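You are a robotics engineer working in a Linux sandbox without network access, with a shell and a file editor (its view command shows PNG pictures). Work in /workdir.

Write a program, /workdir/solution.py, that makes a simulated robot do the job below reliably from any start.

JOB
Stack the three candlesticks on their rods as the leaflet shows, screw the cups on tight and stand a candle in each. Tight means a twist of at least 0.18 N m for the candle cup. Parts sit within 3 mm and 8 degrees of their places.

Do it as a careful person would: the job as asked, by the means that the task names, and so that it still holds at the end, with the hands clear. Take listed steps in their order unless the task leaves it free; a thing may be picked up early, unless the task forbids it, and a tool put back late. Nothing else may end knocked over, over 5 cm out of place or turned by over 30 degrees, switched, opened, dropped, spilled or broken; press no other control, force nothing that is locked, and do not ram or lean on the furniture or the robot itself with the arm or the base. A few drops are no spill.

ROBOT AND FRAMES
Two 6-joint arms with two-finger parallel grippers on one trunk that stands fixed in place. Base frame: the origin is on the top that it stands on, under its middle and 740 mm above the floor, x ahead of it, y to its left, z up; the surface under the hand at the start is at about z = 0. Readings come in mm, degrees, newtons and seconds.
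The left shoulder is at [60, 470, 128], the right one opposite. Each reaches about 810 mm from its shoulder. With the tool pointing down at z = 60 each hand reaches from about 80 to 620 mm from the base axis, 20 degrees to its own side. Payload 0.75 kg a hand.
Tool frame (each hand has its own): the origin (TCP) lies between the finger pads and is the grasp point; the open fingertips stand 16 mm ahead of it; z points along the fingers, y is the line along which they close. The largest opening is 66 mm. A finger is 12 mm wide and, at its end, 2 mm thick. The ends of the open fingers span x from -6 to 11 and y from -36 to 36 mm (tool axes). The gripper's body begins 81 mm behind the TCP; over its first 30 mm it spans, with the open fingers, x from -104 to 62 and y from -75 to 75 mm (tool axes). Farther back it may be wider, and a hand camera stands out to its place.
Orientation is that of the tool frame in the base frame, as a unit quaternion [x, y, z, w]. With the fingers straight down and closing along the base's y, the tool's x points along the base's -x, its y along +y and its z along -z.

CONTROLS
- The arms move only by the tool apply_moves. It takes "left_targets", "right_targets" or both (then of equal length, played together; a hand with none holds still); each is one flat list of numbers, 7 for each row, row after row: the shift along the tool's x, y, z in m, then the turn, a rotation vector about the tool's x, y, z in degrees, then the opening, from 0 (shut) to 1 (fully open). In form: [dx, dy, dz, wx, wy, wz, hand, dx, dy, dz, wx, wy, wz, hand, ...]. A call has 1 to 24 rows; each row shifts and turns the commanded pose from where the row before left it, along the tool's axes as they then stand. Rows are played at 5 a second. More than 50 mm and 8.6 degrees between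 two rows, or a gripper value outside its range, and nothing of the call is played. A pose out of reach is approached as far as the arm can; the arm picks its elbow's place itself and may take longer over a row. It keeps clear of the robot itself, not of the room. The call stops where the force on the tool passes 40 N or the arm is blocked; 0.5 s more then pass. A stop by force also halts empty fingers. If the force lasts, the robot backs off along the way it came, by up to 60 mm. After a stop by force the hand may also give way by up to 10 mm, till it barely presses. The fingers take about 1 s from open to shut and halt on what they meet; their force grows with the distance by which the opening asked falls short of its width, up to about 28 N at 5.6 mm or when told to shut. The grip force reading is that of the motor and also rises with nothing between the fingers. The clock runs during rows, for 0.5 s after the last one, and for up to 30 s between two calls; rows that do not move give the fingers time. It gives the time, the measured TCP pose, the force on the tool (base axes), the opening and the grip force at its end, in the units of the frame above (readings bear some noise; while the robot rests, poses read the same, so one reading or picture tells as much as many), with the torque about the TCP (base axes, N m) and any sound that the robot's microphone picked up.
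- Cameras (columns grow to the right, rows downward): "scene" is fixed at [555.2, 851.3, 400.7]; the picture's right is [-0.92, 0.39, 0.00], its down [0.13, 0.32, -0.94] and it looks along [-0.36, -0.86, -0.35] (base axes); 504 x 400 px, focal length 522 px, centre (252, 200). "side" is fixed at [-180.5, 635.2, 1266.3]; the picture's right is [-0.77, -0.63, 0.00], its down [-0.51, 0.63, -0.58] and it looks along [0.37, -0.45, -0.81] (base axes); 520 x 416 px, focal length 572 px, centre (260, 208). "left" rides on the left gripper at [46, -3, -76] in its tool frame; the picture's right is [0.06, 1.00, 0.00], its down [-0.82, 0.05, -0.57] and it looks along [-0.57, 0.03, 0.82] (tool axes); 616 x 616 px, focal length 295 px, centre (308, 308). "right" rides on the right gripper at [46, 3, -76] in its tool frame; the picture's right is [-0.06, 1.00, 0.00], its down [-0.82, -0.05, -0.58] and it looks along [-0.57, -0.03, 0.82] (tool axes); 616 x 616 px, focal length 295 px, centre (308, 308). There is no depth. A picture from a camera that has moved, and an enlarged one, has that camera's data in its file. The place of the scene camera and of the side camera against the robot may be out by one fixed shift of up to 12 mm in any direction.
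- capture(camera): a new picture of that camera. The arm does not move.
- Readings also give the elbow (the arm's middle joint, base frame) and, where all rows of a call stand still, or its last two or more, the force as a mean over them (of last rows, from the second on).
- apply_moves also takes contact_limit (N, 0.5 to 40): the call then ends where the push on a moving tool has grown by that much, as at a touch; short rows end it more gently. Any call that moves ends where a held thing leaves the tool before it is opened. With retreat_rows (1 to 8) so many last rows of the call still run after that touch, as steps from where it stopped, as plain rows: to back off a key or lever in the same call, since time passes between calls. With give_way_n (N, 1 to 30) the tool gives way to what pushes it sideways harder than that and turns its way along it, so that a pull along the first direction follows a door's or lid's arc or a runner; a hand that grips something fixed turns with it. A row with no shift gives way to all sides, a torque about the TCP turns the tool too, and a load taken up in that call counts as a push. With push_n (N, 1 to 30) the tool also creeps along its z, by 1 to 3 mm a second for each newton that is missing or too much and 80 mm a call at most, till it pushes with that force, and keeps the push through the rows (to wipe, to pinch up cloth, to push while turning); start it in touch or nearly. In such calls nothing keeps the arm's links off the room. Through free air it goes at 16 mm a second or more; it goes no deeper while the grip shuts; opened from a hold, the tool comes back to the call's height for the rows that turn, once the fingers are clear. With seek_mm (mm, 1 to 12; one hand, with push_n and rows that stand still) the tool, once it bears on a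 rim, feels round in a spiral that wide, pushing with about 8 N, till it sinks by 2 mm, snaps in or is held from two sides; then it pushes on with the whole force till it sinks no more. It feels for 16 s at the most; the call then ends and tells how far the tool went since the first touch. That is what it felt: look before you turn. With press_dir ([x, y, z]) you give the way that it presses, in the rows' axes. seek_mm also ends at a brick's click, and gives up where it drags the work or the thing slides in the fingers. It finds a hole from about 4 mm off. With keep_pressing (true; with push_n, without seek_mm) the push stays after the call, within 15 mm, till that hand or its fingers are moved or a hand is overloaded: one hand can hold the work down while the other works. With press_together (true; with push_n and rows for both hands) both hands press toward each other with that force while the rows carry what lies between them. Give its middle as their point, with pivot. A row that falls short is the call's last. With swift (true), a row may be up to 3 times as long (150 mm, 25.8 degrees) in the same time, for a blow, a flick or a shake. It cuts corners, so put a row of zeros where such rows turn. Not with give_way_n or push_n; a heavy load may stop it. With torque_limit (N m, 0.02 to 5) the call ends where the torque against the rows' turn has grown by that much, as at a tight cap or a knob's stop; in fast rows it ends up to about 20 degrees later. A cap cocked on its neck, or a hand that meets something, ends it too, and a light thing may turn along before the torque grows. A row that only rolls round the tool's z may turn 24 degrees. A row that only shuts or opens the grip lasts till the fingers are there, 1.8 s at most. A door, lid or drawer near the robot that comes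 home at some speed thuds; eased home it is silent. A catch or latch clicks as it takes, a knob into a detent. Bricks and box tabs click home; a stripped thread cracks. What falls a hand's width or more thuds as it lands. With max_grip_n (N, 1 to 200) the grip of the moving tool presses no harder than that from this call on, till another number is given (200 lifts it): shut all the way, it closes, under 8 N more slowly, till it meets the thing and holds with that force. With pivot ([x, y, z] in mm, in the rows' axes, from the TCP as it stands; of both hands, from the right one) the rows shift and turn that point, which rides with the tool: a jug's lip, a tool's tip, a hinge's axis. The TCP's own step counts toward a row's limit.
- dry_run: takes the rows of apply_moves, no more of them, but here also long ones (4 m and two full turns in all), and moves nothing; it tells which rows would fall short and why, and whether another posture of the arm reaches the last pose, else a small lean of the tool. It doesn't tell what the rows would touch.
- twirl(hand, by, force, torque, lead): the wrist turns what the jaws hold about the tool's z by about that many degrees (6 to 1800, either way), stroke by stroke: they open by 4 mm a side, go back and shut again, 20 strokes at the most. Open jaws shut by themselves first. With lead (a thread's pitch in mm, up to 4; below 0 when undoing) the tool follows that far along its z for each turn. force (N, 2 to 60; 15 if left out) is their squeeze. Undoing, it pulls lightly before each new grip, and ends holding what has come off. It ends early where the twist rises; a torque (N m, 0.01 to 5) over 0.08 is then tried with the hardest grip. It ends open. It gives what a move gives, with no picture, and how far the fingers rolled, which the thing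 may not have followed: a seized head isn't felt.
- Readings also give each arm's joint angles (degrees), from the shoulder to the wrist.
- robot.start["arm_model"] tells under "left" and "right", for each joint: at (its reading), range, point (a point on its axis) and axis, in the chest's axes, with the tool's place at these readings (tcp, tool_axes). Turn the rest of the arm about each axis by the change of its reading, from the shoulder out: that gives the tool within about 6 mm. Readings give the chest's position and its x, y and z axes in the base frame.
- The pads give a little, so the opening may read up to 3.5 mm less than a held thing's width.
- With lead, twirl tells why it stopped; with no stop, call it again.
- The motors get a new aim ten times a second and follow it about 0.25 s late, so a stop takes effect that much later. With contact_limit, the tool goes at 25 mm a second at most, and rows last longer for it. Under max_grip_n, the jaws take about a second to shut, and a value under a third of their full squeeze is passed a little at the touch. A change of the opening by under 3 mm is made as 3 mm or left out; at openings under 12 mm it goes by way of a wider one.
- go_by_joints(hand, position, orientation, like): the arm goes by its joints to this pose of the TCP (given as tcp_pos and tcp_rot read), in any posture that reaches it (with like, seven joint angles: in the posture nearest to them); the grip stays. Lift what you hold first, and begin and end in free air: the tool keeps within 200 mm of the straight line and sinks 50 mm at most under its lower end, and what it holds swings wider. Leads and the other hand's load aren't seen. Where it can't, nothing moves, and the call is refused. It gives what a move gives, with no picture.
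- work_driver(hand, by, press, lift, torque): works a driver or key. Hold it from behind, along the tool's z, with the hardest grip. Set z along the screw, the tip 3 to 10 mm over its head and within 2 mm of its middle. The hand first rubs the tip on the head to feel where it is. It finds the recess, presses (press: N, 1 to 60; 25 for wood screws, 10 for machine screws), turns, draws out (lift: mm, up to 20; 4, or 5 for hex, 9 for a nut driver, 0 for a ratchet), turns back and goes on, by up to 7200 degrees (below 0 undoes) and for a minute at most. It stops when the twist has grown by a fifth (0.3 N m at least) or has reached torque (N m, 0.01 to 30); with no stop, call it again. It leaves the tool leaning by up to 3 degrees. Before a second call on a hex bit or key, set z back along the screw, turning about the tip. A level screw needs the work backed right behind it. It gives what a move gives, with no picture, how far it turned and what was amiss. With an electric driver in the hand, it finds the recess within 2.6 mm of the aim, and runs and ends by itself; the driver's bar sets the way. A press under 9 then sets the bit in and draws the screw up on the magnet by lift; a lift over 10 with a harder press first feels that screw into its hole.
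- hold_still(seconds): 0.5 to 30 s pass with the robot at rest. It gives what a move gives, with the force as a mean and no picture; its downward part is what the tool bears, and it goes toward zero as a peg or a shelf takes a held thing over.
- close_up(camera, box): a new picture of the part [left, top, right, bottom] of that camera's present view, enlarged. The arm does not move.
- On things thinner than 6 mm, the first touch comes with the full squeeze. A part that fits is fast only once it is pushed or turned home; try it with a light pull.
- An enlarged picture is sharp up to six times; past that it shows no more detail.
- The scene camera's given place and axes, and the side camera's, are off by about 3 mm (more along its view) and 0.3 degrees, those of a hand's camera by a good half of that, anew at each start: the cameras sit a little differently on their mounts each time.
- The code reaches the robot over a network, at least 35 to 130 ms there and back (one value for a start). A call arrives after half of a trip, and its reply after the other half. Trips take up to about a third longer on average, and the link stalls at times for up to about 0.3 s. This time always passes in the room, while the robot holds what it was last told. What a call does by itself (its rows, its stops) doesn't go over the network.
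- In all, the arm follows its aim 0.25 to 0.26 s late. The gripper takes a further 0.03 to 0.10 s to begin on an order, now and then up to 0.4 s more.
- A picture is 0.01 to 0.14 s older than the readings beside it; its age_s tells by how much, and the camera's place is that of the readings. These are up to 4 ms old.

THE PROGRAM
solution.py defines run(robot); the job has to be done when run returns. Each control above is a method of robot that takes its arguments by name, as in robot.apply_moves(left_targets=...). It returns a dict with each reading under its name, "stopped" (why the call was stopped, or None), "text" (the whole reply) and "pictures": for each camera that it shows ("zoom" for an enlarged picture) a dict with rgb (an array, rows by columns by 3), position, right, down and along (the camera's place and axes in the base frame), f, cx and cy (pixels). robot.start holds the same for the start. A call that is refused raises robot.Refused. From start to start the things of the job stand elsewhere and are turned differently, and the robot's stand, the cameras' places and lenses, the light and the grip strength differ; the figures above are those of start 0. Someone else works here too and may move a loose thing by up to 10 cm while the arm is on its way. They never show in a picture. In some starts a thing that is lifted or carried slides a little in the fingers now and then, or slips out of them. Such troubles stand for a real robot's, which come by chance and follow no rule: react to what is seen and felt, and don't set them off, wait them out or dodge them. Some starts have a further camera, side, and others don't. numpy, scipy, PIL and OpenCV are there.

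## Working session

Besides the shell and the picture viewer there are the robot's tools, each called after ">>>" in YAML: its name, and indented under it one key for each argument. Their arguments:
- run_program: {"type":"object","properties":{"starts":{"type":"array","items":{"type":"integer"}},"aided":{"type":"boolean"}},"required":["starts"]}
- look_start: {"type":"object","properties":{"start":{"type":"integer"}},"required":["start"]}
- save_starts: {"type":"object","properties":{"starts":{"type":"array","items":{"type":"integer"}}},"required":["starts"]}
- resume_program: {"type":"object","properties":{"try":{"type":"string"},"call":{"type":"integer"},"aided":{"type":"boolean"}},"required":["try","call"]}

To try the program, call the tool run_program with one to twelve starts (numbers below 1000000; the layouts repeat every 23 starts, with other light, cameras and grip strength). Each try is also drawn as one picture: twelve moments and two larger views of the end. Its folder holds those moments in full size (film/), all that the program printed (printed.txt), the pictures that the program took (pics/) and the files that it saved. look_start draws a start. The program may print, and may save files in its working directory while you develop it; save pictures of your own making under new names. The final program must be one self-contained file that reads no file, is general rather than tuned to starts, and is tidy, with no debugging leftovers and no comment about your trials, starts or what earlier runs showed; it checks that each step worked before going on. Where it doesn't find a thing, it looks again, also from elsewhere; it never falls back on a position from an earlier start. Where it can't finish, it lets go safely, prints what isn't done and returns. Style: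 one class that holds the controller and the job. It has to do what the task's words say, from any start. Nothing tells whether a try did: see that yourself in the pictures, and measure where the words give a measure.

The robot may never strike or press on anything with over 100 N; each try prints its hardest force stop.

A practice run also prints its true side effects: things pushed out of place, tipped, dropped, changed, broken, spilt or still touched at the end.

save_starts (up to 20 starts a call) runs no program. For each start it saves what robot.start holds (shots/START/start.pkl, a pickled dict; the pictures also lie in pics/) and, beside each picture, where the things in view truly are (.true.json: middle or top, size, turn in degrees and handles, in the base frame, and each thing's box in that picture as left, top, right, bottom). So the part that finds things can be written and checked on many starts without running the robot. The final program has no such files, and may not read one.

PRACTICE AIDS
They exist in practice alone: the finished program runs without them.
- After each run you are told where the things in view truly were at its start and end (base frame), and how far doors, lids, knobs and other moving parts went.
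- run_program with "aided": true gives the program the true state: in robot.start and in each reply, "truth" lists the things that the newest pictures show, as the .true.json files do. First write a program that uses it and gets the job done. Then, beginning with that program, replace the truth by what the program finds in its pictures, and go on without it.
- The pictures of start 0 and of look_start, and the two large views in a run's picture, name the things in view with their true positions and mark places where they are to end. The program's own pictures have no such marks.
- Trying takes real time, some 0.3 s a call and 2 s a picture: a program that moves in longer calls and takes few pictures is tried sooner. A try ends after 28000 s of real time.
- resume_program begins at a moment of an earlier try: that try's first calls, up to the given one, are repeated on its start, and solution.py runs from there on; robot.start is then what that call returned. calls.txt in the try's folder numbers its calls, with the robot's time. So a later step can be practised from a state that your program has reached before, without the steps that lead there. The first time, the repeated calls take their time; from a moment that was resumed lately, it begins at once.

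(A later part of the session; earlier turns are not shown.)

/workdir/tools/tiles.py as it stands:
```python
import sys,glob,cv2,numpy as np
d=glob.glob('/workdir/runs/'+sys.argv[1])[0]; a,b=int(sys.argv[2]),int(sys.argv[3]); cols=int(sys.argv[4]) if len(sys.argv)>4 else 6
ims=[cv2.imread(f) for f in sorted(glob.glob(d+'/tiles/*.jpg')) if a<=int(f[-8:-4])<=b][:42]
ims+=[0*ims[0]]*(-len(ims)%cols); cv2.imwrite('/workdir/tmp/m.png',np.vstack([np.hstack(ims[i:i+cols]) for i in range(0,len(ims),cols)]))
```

>>> resume_program:
  try: "017_start0"
  call: 670

```text
start 0: the program ran to its end; ended at 1201 s after 22 calls; force stops 0; side effects: sticks pan0 is still touched; sticks cup2 is still touched; picture: runs/019_start0/film.png
truly, at the start (base frame, mm): candlestick plank middle [315.0, -65.0, 97.0], turned -90.0 degrees; bell foot middle [413.0, -530.0, 18.0], turned -44.0 degrees; large bead middle [238.0, -302.0, 25.0], turned 130.0 degrees; turned disc middle [165.0, -74.0, 13.0], turned 90.0 degrees; drip plate middle [304.0, -509.0, 14.0], turned 77.0 degrees; dinner candle middle [309.0, -407.0, 52.0], turned 34.0 degrees; bell foot middle [395.0, 390.0, 20.0], turned -93.0 degrees; turned spool middle [377.0, -256.0, 26.0], turned -154.0 degrees; large bead middle [476.0, -10.0, 25.0], turned 37.0 degrees; turned disc middle [473.0, 149.0, 15.0], turned -55.0 degrees; small bead middle [483.0, 232.0, 20.0], turned 134.0 degrees; drip plate middle [326.0, 306.0, 14.0], turned 39.0 degrees; dinner candle middle [508.0, -341.0, 52.0], turned -71.0 degrees; bell foot middle [226.0, 31.0, 21.0], turned -3.0 degrees; large bead middle [493.0, 74.0, 25.0], turned -100.0 degrees; turned disc middle [243.0, 363.0, 15.0], turned 11.0 degrees
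truly, at the end (base frame, mm): candlestick plank middle [316.0, -72.0, 97.0], turned -89.0 degrees; bell foot middle [316.0, -71.0, 53.0], turned 59.0 degrees; large bead middle [316.0, -72.0, 115.0], turned 95.0 degrees; turned disc middle [317.0, -171.0, 103.0], turned -19.0 degrees; drip plate middle [316.0, -171.0, 114.0], turned 61.0 degrees; dinner candle middle [309.0, -407.0, 52.0], turned 34.0 degrees; bell foot middle [314.0, 28.0, 53.0], turned 148.0 degrees; turned spool middle [315.0, -72.0, 82.0], turned 167.0 degrees; large bead middle [317.0, -171.0, 81.0], turned 18.0 degrees; turned disc middle [316.0, -71.0, 137.0], turned -44.0 degrees; small bead middle [316.0, -72.0, 154.0], turned 86.0 degrees; drip plate middle [314.0, 28.0, 114.0], turned 7.0 degrees; dinner candle middle [508.0, -341.0, 52.0], turned -71.0 degrees; bell foot middle [317.0, -172.0, 53.0], turned -137.0 degrees; large bead middle [314.0, 28.0, 81.0], turned -123.0 degrees; turned disc middle [314.0, 28.0, 103.0], turned -16.0 degrees
```

```bash
cd /workdir; cut -c1-420 runs/019_start0/log.txt; python3 tools/tiles.py 019_start0 0 999 7
```

```text
672   inspect cup OK sc 0.40 col 0.85 at [ 328.9 -141.1  151. ] d [-0.  -0.1  0.1] tilt 0.9
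672   load [ 2.7 -0.1 12.1] t -0.0 y -0.3
673   inspect rod OK sc 0.44 col 1.00 at [ 320.4 -161.2  130.6] d [-0.1 -0.5  0.8] tilt 0.0
674      line miss [-0.7  0.3 -0.6] trim [0. 0. 0.] [-1 -1  1  1 -1 -1] F [ 9.7 12.8  3.5]
675      line miss [0.1 0.6 0.6] trim [ 0.5 -0.2  0.4] [-1  1  1  1 -1 -1] F [-0.2  1.2  5.6]
676      line miss [ 0.8 -0.2  0.4] trim [ 0.4 -0.7  0. ] [-1  1  1  1 -1 -1] F [-0.6  1.5  5. ]
677      line miss [ 0.2 -0.6 -0.5] trim [-0.2 -0.6 -0.3] [ 1  1  1  1 -1  1] F [2.2 2.  5.5]
677   lined [ 320.4 -161.   145.7] off [ 0.2 -0.6  3.3]
677 lined cup [ 0.2 -0.6  3.3] tcp [-0.   2.1 15.4] q [ 50.   10.5  89.1  -3.   83.9 -42.4] gap 31.40 F [2.2, 2.0, 5.5] T [-0.32, 0.16, 0.05]
678      line miss [-0.2 -0.6  3.5] trim [-0.2 -0.6 -0.3] [ 1  1  1  1 -1  1] F [ 4.6  4.  15.6]
679      line miss [-0.5 -0.1  9.6] trim [-0.2 -0.6 -0.3] [ 1  1  1  1 -1  1] F [ 1.9  2.1 22.6]
680      line miss [-0.3  0.8 11.9] trim [-0.2 -0.6 -0.3] [ 1  1  1  1 -1  1] F [ 0.3  1.1 23.9]
681      line miss [-1.3  0.   4.7] trim [-0.2 -0.6 -0.3] [ 1 -1 -1  1  1  1] F [-4.  -4.4 -6.3]
681   lower 11 sunk 8.18 off [-1.2  0.1 -5.5] F [-4.  -4.4 -6.3]
681 lowered cup [-1.2  0.1 -5.5] tcp [-1.5  2.8  6.7] q [ 50.2  10.3  91.1  -2.9  81.4 -42.3] gap 31.00 F [-4.0, -4.4, -6.3] T [0.25, -0.21, 0.02]
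682 STOP twirl the force on the tool changed by as much as was asked; the commanded pose is now the measured one
682 TWIRL {'by': 720, 'lead': 1.25, 'torque': 0.25} stopped: the force on the tool changed by as much as was asked; the commanded pose is now the measured one | fingers rolled: 293.0 | strokes: 3
682 twirl cup [-2.9 -0.2 10.7] tcp [-0.7 -1.8 22.9] q [49.5  9.5 89.1 -2.5 84.7 85. ] gap 66.00 F [4.3, 5.6, 1.9] T [-0.13, 0.13, -0.04]
682 clock: 943.1
left_tcp_pos: [264.2, 468.6, 293.0]
left_tcp_rot: [0.014, 0.999, 0.027, 0.026]
left_force: [0.6, -0.2, 0.4]
left_wrist_torque: [-0.02, 0.01, -0.02]
left_finger_gap: 65.7
left_gripper_force: 0.0
left_joint angles: [3.5, -29.6, 0.0, 105.3, -3.2, 101.5, 1.1]
left_elbow: [-36.2, 476.0, 418.1]
right_tcp_pos: [322.2, -176.5, 170.1]
right_tcp_rot: [0.302, 0.953, -0.035, 0.009]
right_force: [4.3, 5.6, 1.9]
right_wrist_torque: [-0.13, 0.13, -0.04]
right_finger_gap: 66.0
right_gripper_force: 0.1
right_joint angles: [49.5, 9.5, 0.0, 89.1, -2.5, 84.7, 84.9]
right_elbow: [129.9, -388.0, 414.0]
chest position: [-0.1, -0.1, 128.1]
chest axes: [[1.0, 0.0, 0.0], [0.0, 1.0, 0.0], [0.0, 0.0, 1.0]]
stopped: the force on the tool changed by as much as was asked; the commanded pose is now the measured one
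fingers rolled: 293.0
strokes: 3
683   inspect cup OK sc 0.49 col 0.84 at [ 318.2 -162.8  141.5] d [-2.2 -1.7 -1.3] tilt 0.3
684 TWIRL {'by': 720, 'lead': 1.25, 'torque': 0.25} fingers rolled: 200.0 | strokes: 4
684 twirl cup [ 2.3 -3.4 -4.9] tcp [ 0.8 -5.8  7.2] q [ 48.6   9.5  92.1  -1.6  81.5 174.9] gap 66.00 F [2.0, 1.5, 4.6] T [-0.16, 0.24, 0.13]
685   inspect cup OK sc 0.42 col 0.84 at [ 320.3 -163.5  140.9] d [-0.1 -2.4  0.2] tilt 0.4
686 TWIRL {'by': 720, 'lead': 1.25, 'torque': 0.25} fingers rolled: 3.0 | strokes: 3
686 twirl cup [ 2.2 -7.9 -8.8] tcp [  0.8 -10.2   3.4] q [ 47.9   9.5  92.8  -1.1  81.5 174.9] gap 66.00 F [-0.2, 0.5, -0.2] T [-0.05, -0.03, 0.05]
687   inspect cup OK sc 0.41 col 0.83 at [ 322.5 -164.8  140.8] d [ 2.1 -3.8  2. ] tilt 0.4
688 TWIRL {'by': 720, 'lead': 1.25, 'torque': 0.25} fingers rolled: 6.0 | strokes: 3
688 twirl cup [  1.1 -11.8 -16.3] tcp [ -0.1 -14.2  -4.2] q [ 47.3   9.6  94.3  -0.5  80.6 174.9] gap 66.00 F [2.2, 3.0, 4.1] T [-0.11, 0.27, 0.1]
689   inspect cup OK sc 0.43 col 0.85 at [ 325.1 -165.8  140.9] d [ 4.7 -4.8  4.2] tilt 0.2
690 STOP twirl the grip shut on nothing
690 TWIRL {'by': 720, 'lead': 1.25, 'torque': 0.25} fingers rolled: 19.0 | strokes: 2 | stopped: the grip shut on nothing
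690 twirl cup [  2.2 -15.5 -24.8] tcp [  1.7 -18.1 -12.6] q [ 46.9  10.2  95.   -0.8  80.1 158.9] gap 39.60 F [1.3, 0.1, 6.7] T [-0.01, -0.01, 0.01]
691   inspect cup OK sc 0.36 col 0.89 at [ 321.6 -167.3  140.8] d [ 1.3 -6.2  6. ] tilt 0.4
692 ['stopped', 'text', 'taken', 'pictures']
```

View /workdir/tmp/m.png

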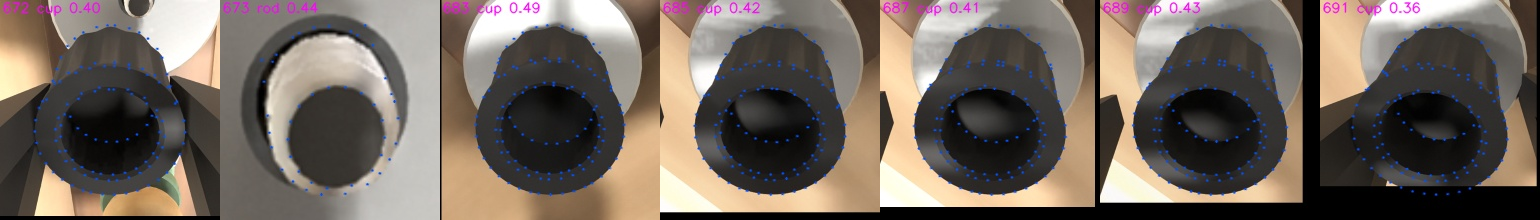

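```bash
cd /workdir && ls && wc -l src/* exp/*
```

```text
exp
pics
runs
shots
solution.py
src
start0
tmp
tools
   258 src/10_head.py
    62 src/20_model.py
    95 src/25_motion.py
   293 src/30_vision.py
   131 src/40_survey.py
   108 src/45_map.py
   219 src/50_plan.py
   111 src/55_find.py
   211 src/60_handle.py
    38 src/70_job.py
     5 src/90_run.py
    84 exp/dev.py
    28 exp/e1.py
     7 exp/e2.py
    14 exp/e3.py
    93 exp/fit0.py
   126 exp/fit1.py
    35 exp/lib0.py
  1918 total
```

```bash
cd /workdir && cat src/10_head.py src/20_model.py src/25_motion.py
```

```text
"""Builds the candlestick set with two arms and their hand cameras.

The arms survey the table and calibrate themselves on the parts they see. Each part is then
measured from close by, picked up, measured in the fingers, put on its rod and looked at again.
Lengths are in mm; angles are in radians inside the arm model and in degrees elsewhere.
"""
from contextlib import suppress
from functools import lru_cache
from itertools import product
from types import SimpleNamespace as Record

import cv2
import numpy as np
from numpy.lib.stride_tricks import sliding_window_view
from scipy.ndimage import gaussian_filter1d
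from scipy.optimize import linear_sum_assignment
from scipy.spatial.distance import pdist, squareform
from scipy.spatial.transform import Rotation

UP = np.array([0.0, 0.0, 1.0])

# The arms.
SIDE = {"left": 1, "right": -1}
SHOULDER = {hand: np.array([60.0, 470.0 * side, 128.0]) for hand, side in SIDE.items()}
UPPER_ARM, FOREARM, TOOL, BEND = 305.85, 300.0, 199.7, np.radians(11.22)
WAIST = {"left": (-75, 63), "right": (-63, 75)}
LOW = {hand: np.radians([low, -95, 27, -150, 12, -166]) for hand, (low, _) in WAIST.items()}
HIGH = {hand: np.radians([high, 66, 170, 150, 122, 166]) for hand, (_, high) in WAIST.items()}
FULL_GAP, FINGER_TIP, PAD_X, PALM = 66.0, 16.0, 2.0, 81.0
FINGER_CORNER = np.array([8.7, 0.0, 14.5])

# The hand as balls (x, y, z, radius) in tool axes; a finger's y counts from its pad.
FINGER = np.array([(-2.7, 1.5, 14, 1.5), (7.2, 1.5, 14, 1.5), (-4, 4, 0, 4), (8, 4, 0, 4),
                   (-10, 7, -20, 7), (12, 7, -20, 7), (-18, 11, -42, 11), (0, 11, -42, 11),
                   (18, 11, -42, 11), (-15, 12, -65, 12), (15, 12, -65, 12)])
BODY = np.array([(x, y, -95, 14) for x in (-12, 12) for y in (-62, -38, -13, 13, 38, 62)]
                + [(x, y, -101, 14) for x in (-45, -73, -102) for y in (-10, 10)]
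                + [(x, y, z, 11) for x, z in ((55, -74), (63, -88)) for y in (-14, 14)]
                + [(-92, 0, -125, 24), (-50, 0, -125, 24), (42, 0, -108, 22), (0, 0, -130, 42),
                   (0, 0, -165, 42), (0, 0, -200, 44)])

# Places to look from, as x, y, z, heading and lean of the left hand; the right one mirrors them.
PARKING = (260, 470, 290, 0, 0)
LOOKOUTS = [(180, 270, 300, 0, 0), (290, 250, 300, 0, 8), (400, 230, 300, 0, 14),
            (400, 400, 280, 10, 10), (260, 420, 260, -10, 0), (300, 300, 270, -90, 5),
            (300, 120, 270, -70, 15), (250, 100, 270, -10, 0), (380, 120, 270, -30, 10),
            (360, 200, 260, 100, 5), (330, 220, 270, -150, 0), (330, 470, 260, 60, 0)]

# The set. The leaflet's steps name a kind of part and the rods that get one (1 is the middle).
STEPS = [("foot", (0, 1, 2)), ("spool", (1,)), ("large bead", (0, 1, 2)), ("disc", (0, 1, 2)),
         ("small bead", (1,)), ("plate", (0, 1, 2)), ("cup", (0, 1, 2)), ("candle", (0, 1, 2))]
COUNT = {kind: len(rods) for kind, rods in STEPS}
MAT_TOP, PLANK_TOP, RACK_TOP, LEAFLET_TOP = 9.0, 41.0, 41.0, 270.0
MAT_SIZE, PLANK_SIZE, RACK_SIZE, LEAFLET_WIDTH = (900, 350), (300, 90), (175, 40), 420
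LEAFLET_SLOPE = np.tan(np.radians(30))
ROD_SPACING, ROD_TIPS = 100.0, (130.0, 185.0, 130.0)
CUP_DEPTH = 16.0


def bored(outside):
    """The section (radius, height about the middle) of a turned part with a chamfered bore."""
    top = outside[-1][1]
    return np.array([(4.5, 1), (5.5, 0), *outside, (5.5, top), (4.5, top - 1)]) - [0, top / 2]


def arc(radius, flat, rise, base, start):
    """A rounded flank that ends in a flat of the given radius."""
    angles = np.linspace(start, 1, 7 - 6 * start) * np.arccos(flat / radius)
    return list(zip(radius * np.cos(angles), base + rise * np.sin(angles) / np.sin(angles[-1])))


SECTION = {
    "foot": bored([(27, 0), (27, 8.4), (25, 10.5), *arc(22, 12, 13.5, 10.5, 0)]),
    "spool": bored([(19, 0), (20, 1), (20, 8), (11, 8), (11, 26), (20, 26), (20, 33), (19, 34)]),
    "large bead": bored(arc(19, 10.15, 16, 16, -1)),
    "disc": bored([(20, 0), (22, 2), (22, 10), (20, 12)]),
    "small bead": bored(arc(14, 9.3, 10.5, 10.5, -1)),
    "plate": bored([(26, 0), (27, 1), (27, 9), (26, 10)]),
    "cup": np.array([(0, -16), (16.1, -16), (16.1, 13.9), (17, 13.9), (17, 16), (12.4, 16),
                     (11.4, 15), (11.4, 0), (0, 0)]),
    "candle": np.array([(0, -40), (11, -40), (11, 29.6), (3, 40), (0, 40)]),
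    "rod": np.array([(0, -30), (4.02, -30), (4.02, -14), (4, -14), (4, -2.7), (2.94, 0), (0, 0)]),
    "ball": np.array([(18.5 * np.sin(t), -18.5 * np.cos(t)) for t in np.linspace(0, np.pi, 17)]),
}
RADIUS = {kind: section[:, 0].max() for kind, section in SECTION.items()}
HALF = {kind: section[:, 1].max() for kind, section in SECTION.items()}
REVERSIBLE = ("spool", "large bead", "disc", "small bead", "plate")

# Where the pads touch a part: along its axis from its middle, and along the fingers from the TCP.
GRIP = {"foot": (-6.8, 13.5), "spool": (12, 9), "large bead": (0, 6), "disc": (0.5, 12.5),
        "small bead": (0, 9), "plate": (0.5, 13.5), "cup": (7, 6), "candle": (16, 8)}
# The angles between the fingers and a part's axis with which it may be held.
TILTS = (0, 10, 20, 30, 40, 50, 60, 90, -15, -40, -50, -90)
HOVER = 50.0

# Colours against the mat: range of brightness, then middle and spread of warmth and of redness.
COLOUR = {
    "foot": (-0.2, 1.0, -0.31, 0.07, -0.01, 0.03),
    "spool": (-0.9, 0.8, -0.38, 0.16, -0.165, 0.06),
    "large bead": (-0.6, 0.8, 0.05, 0.15, -0.035, 0.04),
    "disc": (-1.6, -0.15, -0.42, 0.10, 0.01, 0.06),
    "small bead": (-1.5, 0.2, 0.42, 0.25, 0.36, 0.14),
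    "plate": (-0.4, 1.0, -0.42, 0.07, 0.0, 0.03),
    "cup": (-2.4, -0.3, -0.38, 0.13, 0.01, 0.08),
    "candle": (-0.3, 1.0, -0.22, 0.09, -0.03, 0.03),
}

# The plan view of the table: its corner, the size of a cell and the number of cells.
PLAN_CORNER, PLAN_CELL, PLAN_SHAPE = np.array([20.0, -720.0]), 2.5, (576, 296)
MARGIN = 80


def unit(v):
    v = np.asarray(v, float)
    return v / np.maximum(np.linalg.norm(v, axis=-1, keepdims=True), 1e-9)


def cross(a, b):
    return a[..., [1, 2, 0]] * b[..., [2, 0, 1]] - a[..., [2, 0, 1]] * b[..., [1, 2, 0]]


def turn(axis, angle):
    """Rotation matrices about axis 0, 1 or 2 for an array of angles in radians."""
    angle = np.asarray(angle, float)
    i, j = (axis + 1) % 3, (axis + 2) % 3
    out = np.zeros(angle.shape + (3, 3))
    out[..., axis, axis] = 1
    out[..., i, i] = out[..., j, j] = np.cos(angle)
    out[..., j, i] = np.sin(angle)
    out[..., i, j] = -out[..., j, i]
    return out


def frame(axis, toward=(1, 0.01, 0.02)):
    """Axes with z along `axis` and x as near to `toward` as may be."""
    z = unit(axis)
    y = unit(cross(z, np.asarray(toward, float) + 1e-6))
    return np.array([cross(y, z), y, z]).T


def angle_between(a, b):
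    return np.degrees(np.arccos(np.clip(unit(a) @ unit(b), -1, 1)))


def swing(a, b):
    """The least rotation that takes direction a to direction b."""
    return Rotation.from_rotvec(unit(cross(a, b)) * np.radians(angle_between(a, b))).as_matrix()


def cone(axis, width, step):
    """Directions about `step` degrees apart, up to `width` degrees from the axis."""
    count = int(4 * np.pi / np.radians(step) ** 2)
    z = 1 - (2 * np.arange(count) + 1) / count
    z = z[z > np.cos(np.radians(width))]
    around, r = np.arange(len(z)) * 2.39996, np.sqrt(1 - z * z)
    return np.vstack([unit(axis), np.c_[r * np.cos(around), r * np.sin(around), z] @ frame(axis).T])


def ring(count, span=360):
    """Level directions, evenly spaced."""
    return turn(2, np.radians(np.arange(count) * span / count))[:, :, 0]


def facing_down(heading, lean=0.0):
    """The tool pointing down, its camera behind it and its fingers leaning ahead."""
    return turn(2, np.radians(heading)) @ turn(1, np.pi - np.radians(lean))


def prism(centre, top, radius=0.0, size=(0, 0), yaw=0.0, slope=0.0):
    """An obstacle that stands on the table: a rounded box, which may lean along its second side."""
    return np.array([centre[0], centre[1], top, radius, size[0] / 2, size[1] / 2, yaw, slope])


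def distances(points, prisms):
    """From each of the points to each of the prisms; below zero inside."""
    x, y, top, radius, half_length, half_width, yaw, slope = np.float32(prisms).reshape(-1, 8).T
    px, py, pz = np.moveaxis(np.float32(points)[..., None], -2, 0)
    u = abs((px - x) * np.cos(yaw) + (py - y) * np.sin(yaw)) - half_length
    v = abs((py - y) * np.cos(yaw) - (px - x) * np.sin(yaw) - slope * pz) - half_width

    def corner(a, b):
        return np.hypot(np.maximum(a, 0), np.maximum(b, 0)) + np.minimum(np.maximum(a, b), 0)

    return corner(corner(u, v) - radius, pz - top)


def within(section, r, z):
    """Which of the points (r, z) lie inside the section."""
    a, b = section, np.roll(section, -1, 0)
    z = z[..., None]
    slope = (b[:, 0] - a[:, 0]) / np.where(b[:, 1] == a[:, 1], 1, b[:, 1] - a[:, 1])
    crossed = ((a[:, 1] > z) != (b[:, 1] > z)) & (a[:, 0] + (z - a[:, 1]) * slope > r[..., None])
    return crossed.sum(-1) % 2 == 1


@lru_cache(None)
def contour(kind, polar, distance):
    """A turned part's visible creases and silhouette in its own axes: points, tangents and
    the length of picture line that they stand for, summed up."""
    section = SECTION[kind]
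    eye = distance * np.array([max(np.sin(np.radians(polar)), 1e-5), 0, np.cos(np.radians(polar))])
    edge = np.roll(section, -1, 0) - section
    along = unit(edge)
    normal = along[:, ::-1] * [1, -1]
    gap, rows = 0.5 if kind == "rod" else 1.0, []
    for i, (r, z) in enumerate(section):
        if r < 0.3:
            continue
        count = int(r * 2 * np.pi / gap)
        around = (np.arange(count) + 0.5) * 2 * np.pi / count
        before, after = (n[0] * (eye[0] * np.cos(around) - r) + n[1] * (eye[2] - z) > 0
                         for n in (normal[i - 1], normal[i]))
        shown = before | after if along[i - 1] @ along[i] < 0.93 else before != after
        rows += [(r, z, angle, 0, 0, 1) for angle in around[shown]]
        if normal[i, 0] < 0.05:
            continue
        count = max(1, round(np.linalg.norm(edge[i]) / gap))
        r, z = (section[i] + edge[i] * (np.arange(count)[:, None] + 0.5) / count).T
        cosine = (r - normal[i, 1] * (eye[2] - z) / normal[i, 0]) / eye[0]
        rows += [(r[k], z[k], side * np.arccos(cosine[k]), *along[i], 0)
                 for side in (1, -1) for k in np.nonzero(abs(cosine) < 0.95)[0]]
    r, z, angle, outward, upward, round_ = np.array(rows).T
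    c, s = np.cos(angle), np.sin(angle)
    points = np.c_[r * c, r * s, z]
    tangents = np.c_[outward * c - round_ * s, outward * s + round_ * c, upward]
    rays = unit(eye - points)
    sight = points[:, None] + rays[:, None] * np.geomspace(1, 64, 24)[:, None]
    hidden = within(section, np.hypot(sight[..., 0], sight[..., 1]), sight[..., 2]).sum(1) > 1
    shown = ~hidden & ((z > -29.9) | (kind != "rod"))
    apart = squareform(pdist(rays[shown] * distance, "sqeuclidean")) / gap**2
    return points[shown], tangents[shown], np.cumsum(1.4 / np.exp(-apart / 0.6).sum(1))


class CandlestickBuilder:
    """The controller of both arms and the job that they do."""

    def __init__(self, robot):
        self.robot = robot
        self.state = robot.start
        self.random = np.random.default_rng(0)
        self.arms = {hand: self.new_arm(hand) for hand in SIDE}
        self.parts, self.rods, self.groups = [], [], []
        self.mat = self.plank = prism((350, 0), 0.0)
        self.fixtures = [prism((350, 0), max(ROD_TIPS), size=(600, 1200))]
        columns, rows = np.meshgrid(np.arange(PLAN_SHAPE[1]), np.arange(PLAN_SHAPE[0]))
        self.cells = np.dstack([columns, rows]) * PLAN_CELL + PLAN_CORNER

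    def new_arm(self, hand):
        picture = self.state["pictures"][hand]
        position, rotation = self.read_pose(hand)
        axes = np.array([picture["right"], picture["down"], picture["along"]])
        left, _, right = np.linalg.svd(axes @ rotation)
        return Record(
            eye=(picture["position"] - position) @ rotation, gaze=left @ right,
            eye_shift=np.zeros(3), errors=np.zeros((4, 6)), mat_colour=np.zeros(3),
            fingers=np.zeros(picture["rgb"].shape[:2], bool), lens=picture,
            aim=None, command=None, trim=np.zeros(3), heading=np.ones(6), farthest=np.zeros(6),
            gap=FULL_GAP, load=None, parked=False)

    # ---- The arm model -------------------------------------------------------------------

    @staticmethod
    def links(hand, q):
        """Elbow, wrist, TCP and tool axes of a flawless arm at joint angles q."""
        waist = turn(2, q[..., 0])
        elbow = SHOULDER[hand] + (waist @ turn(1, q[..., 1] + BEND))[..., 2] * UPPER_ARM
        forearm = waist @ turn(1, q[..., 1] + q[..., 2] - np.pi / 2)
        wrist = elbow + forearm[..., 0] * FOREARM
        tool = forearm @ turn(0, q[..., 3]) @ turn(1, q[..., 4]) @ turn(0, q[..., 5])
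        tool = tool @ turn(1, np.pi / 2)
        return elbow, wrist, wrist + tool[..., 2] * TOOL, tool

    @staticmethod
    def angles(hand, position, rotation):
        """Joint angles of a flawless arm; out of reach, its elbow comes out straight."""
        x, y, z = np.moveaxis(position - rotation[..., 2] * TOOL - SHOULDER[hand], -1, 0)
        span = np.sqrt(x * x + y * y + z * z)
        inner = np.clip((UPPER_ARM**2 + span**2 - FOREARM**2) / (2 * UPPER_ARM * span), -1, 1)
        knee = np.clip((UPPER_ARM**2 + FOREARM**2 - span**2) / (2 * UPPER_ARM * FOREARM), -1, 1)
        waist = np.arctan2(y, x)
        shoulder = np.arctan2(np.hypot(x, y), z) - np.arccos(inner) - BEND
        elbow = BEND + np.pi - np.arccos(knee)
        forearm = turn(2, waist) @ turn(1, shoulder + elbow - np.pi / 2)
        m = np.swapaxes(forearm, -1, -2) @ rotation @ turn(1, -np.pi / 2)
        return np.stack([waist, shoulder, elbow, np.arctan2(m[..., 1, 0], -m[..., 2, 0]),
                         np.arccos(np.clip(m[..., 0, 0], -1, 1)),
                         np.arctan2(m[..., 0, 1], m[..., 0, 2])], -1)

    def pose(self, hand, q, errors=None):
        """Where the tool truly is when the joints read q."""
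        errors = self.arms[hand].errors if errors is None else errors
        true = q + errors[0] + errors[1] * np.sin(q) + errors[2] * np.cos(q)
        position, rotation = self.links(hand, true)[2:]
        base = Rotation.from_rotvec(errors[3, :3]).as_matrix()
        position = (position - SHOULDER[hand]) @ base.T + SHOULDER[hand] + errors[3, 3:]
        return position, base @ rotation

    def solve(self, hand, position, rotation):
        """The joint readings that put the tool at a true pose, and whether they can be had."""
        errors = self.arms[hand].errors
        base = Rotation.from_rotvec(errors[3, :3]).as_matrix()
        position = (position - SHOULDER[hand] - errors[3, 3:]) @ base + SHOULDER[hand]
        q = true = self.angles(hand, position, base.T @ rotation)
        for _ in range(3):
            q = true - errors[0] - errors[1] * np.sin(q) - errors[2] * np.cos(q)
        usable = ((q > LOW[hand]) & (q < HIGH[hand])).all(-1) & (true[..., 2] > LOW[hand][2] - 0.04)
        return q, usable

    def read_pose(self, hand):
        return (np.array(self.state[hand + "_tcp_pos"]),
                Rotation.from_quat(self.state[hand + "_tcp_rot"]).as_matrix())

    def joints(self, hand):
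        return self.angles(hand, *self.read_pose(hand))

    def tool(self, hand):
        return self.pose(hand, self.joints(hand))

    def finger_gap(self, hand):
        return self.state[hand + "_finger_gap"]

    # ---- Moving the soft joints ----------------------------------------------------------

    @staticmethod
    def lag(q, heading):
        """How far the joints rest from their command, by their load and the way they moved."""
        elbow = UPPER_ARM * np.sin(q[1] + BEND)
        lean = np.sin(q[1] + q[2] + q[4])
        load = (2.46 * elbow + 1.5 * FOREARM * np.sin(q[1] + q[2]) + 77 * lean) / 100
        sag = np.array([0, 0.135 + 0.1425 * load, 0.35, 0, 0.6 * lean, 0])
        play = np.array([0.12, 0.485 + 0.0625 * load, 0.33, 0.08, 0.18, 0.2])
        return np.radians(sag - play * heading)

    def step_sizes(self, hand, path):
        """The length of each step of a joint path, as a share of the longest row."""
        position, rotation = self.links(hand, path)[2:]
        turns = Rotation.from_matrix(np.swapaxes(rotation[:-1], 1, 2) @ rotation[1:]).magnitude()
        shifts = np.linalg.norm(np.diff(position, axis=0), axis=1)
        return np.maximum(shifts / 48, np.degrees(turns) / 8.2)

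    def paced(self, hand, corners, speed, ease=True):
        """A joint path through the corners, in steps of at most `speed` rows."""
        path = np.vstack([np.linspace(a, b, 8, endpoint=False)
                          for a, b in zip(corners, corners[1:])] + [corners[-1]])
        run = np.r_[0, np.cumsum(self.step_sizes(hand, path) + 1e-9)]
        count = np.arange(1, int(run[-1] / speed) + (4 if ease else 2))
        pace = np.minimum(np.minimum(count, count[::-1] * 0.75), 3) if ease else count * 0 + 1.0
        marks = np.cumsum(pace) / pace.sum() * run[-1]
        return np.array([np.interp(marks, run, column) for column in path.T]).T

    def play(self, hand, commands, **options):
        """Sends commanded joint angles as rows; gives the reason if they were cut short."""
        arm = self.arms[hand]
        commands = np.vstack([arm.command, commands])
        counts = np.ceil(self.step_sizes(hand, commands) * 1.02 + 1e-6).astype(int)
        commands = np.vstack([arm.command] + [np.linspace(a, b, count + 1)[1:] for a, b, count
                                              in zip(commands, commands[1:], counts)])
        position, rotation = self.links(hand, commands)[2:]
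        back = np.swapaxes(rotation[:-1], 1, 2)
        rows = np.c_[np.einsum("nij,nj->ni", back, np.diff(position, axis=0)) / 1000,
                     Rotation.from_matrix(back @ rotation[1:]).as_rotvec(degrees=True),
                     np.full(len(back), arm.gap / FULL_GAP)]
        arm.parked, arm.command = False, commands[-1]
        for first in range(0, len(rows), 24):
            targets = {hand + "_targets": rows[first:first + 24].ravel().tolist()}
            self.state = self.robot.apply_moves(**targets, **options)
            if self.state["stopped"] or "out of reach" in self.state["text"]:
                self.take_stock(hand)
                return self.state["stopped"] or "out of reach"
        return None

    def take_stock(self, hand):
        """Goes on from the joint readings, after a move that the robot ended by itself."""
        arm = self.arms[hand]
        arm.aim, arm.trim = self.joints(hand), np.zeros(3)
        arm.command = arm.aim - self.lag(arm.aim, arm.heading)

    def drive(self, hand, corners, speed=0.8, **options):
        """Takes the joints through the corners, making up for their sag and their play."""
        arm, commands = self.arms[hand], []
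        for q in self.paced(hand, [arm.aim, *corners], speed):
            ahead = (q - arm.farthest) * arm.heading
            arm.heading = np.where(ahead < -0.0007, -arm.heading, arm.heading)
            arm.farthest = np.where((ahead > 0) | (ahead < -0.0007), q, arm.farthest)
            commands.append(q - self.lag(q, arm.heading))
        arm.aim = corners[-1]
        return self.play(hand, commands + commands[-1:], **options)

    def line(self, hand, position, rotation, speed=0.4, **options):
        """Moves the tool straight to a true pose, with the trim that the last moves called for."""
        arm = self.arms[hand]
        start, facing = self.pose(hand, arm.aim)
        shift, turned = position + arm.trim - start, Rotation.from_matrix(rotation @ facing.T)
        shares = np.linspace(0, 1, int(np.linalg.norm(shift) / 10) + 2)[1:, None]
        facings = Rotation.from_rotvec(shares * turned.as_rotvec()).as_matrix() @ facing
        corners = self.solve(hand, start + shares * shift, facings)[0]
        slack = np.radians([1.5, 3, 10, 3, 3, 3])
        corners = np.clip(corners, LOW[hand] - slack, HIGH[hand] + slack)
        return self.drive(hand, list(corners), speed, **options)

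    def sync(self, hand):
        """Makes the commanded pose known again, in free air."""
        arm = self.arms[hand]
        self.take_stock(hand)
        position, rotation = self.links(hand, arm.command)[2:]
        with suppress(self.robot.Refused):
            self.state = self.robot.go_by_joints(
                hand=hand, position=position.tolist(), like=self.state[hand + "_joint angles"],
                orientation=Rotation.from_matrix(rotation).as_quat().tolist())

    def set_gap(self, hand, gap, **options):
        """Opens or shuts the fingers and waits for them."""
        arm = self.arms[hand]
        arm.gap = min(gap, FULL_GAP)
        self.play(hand, [arm.command] * 2, **options)
```

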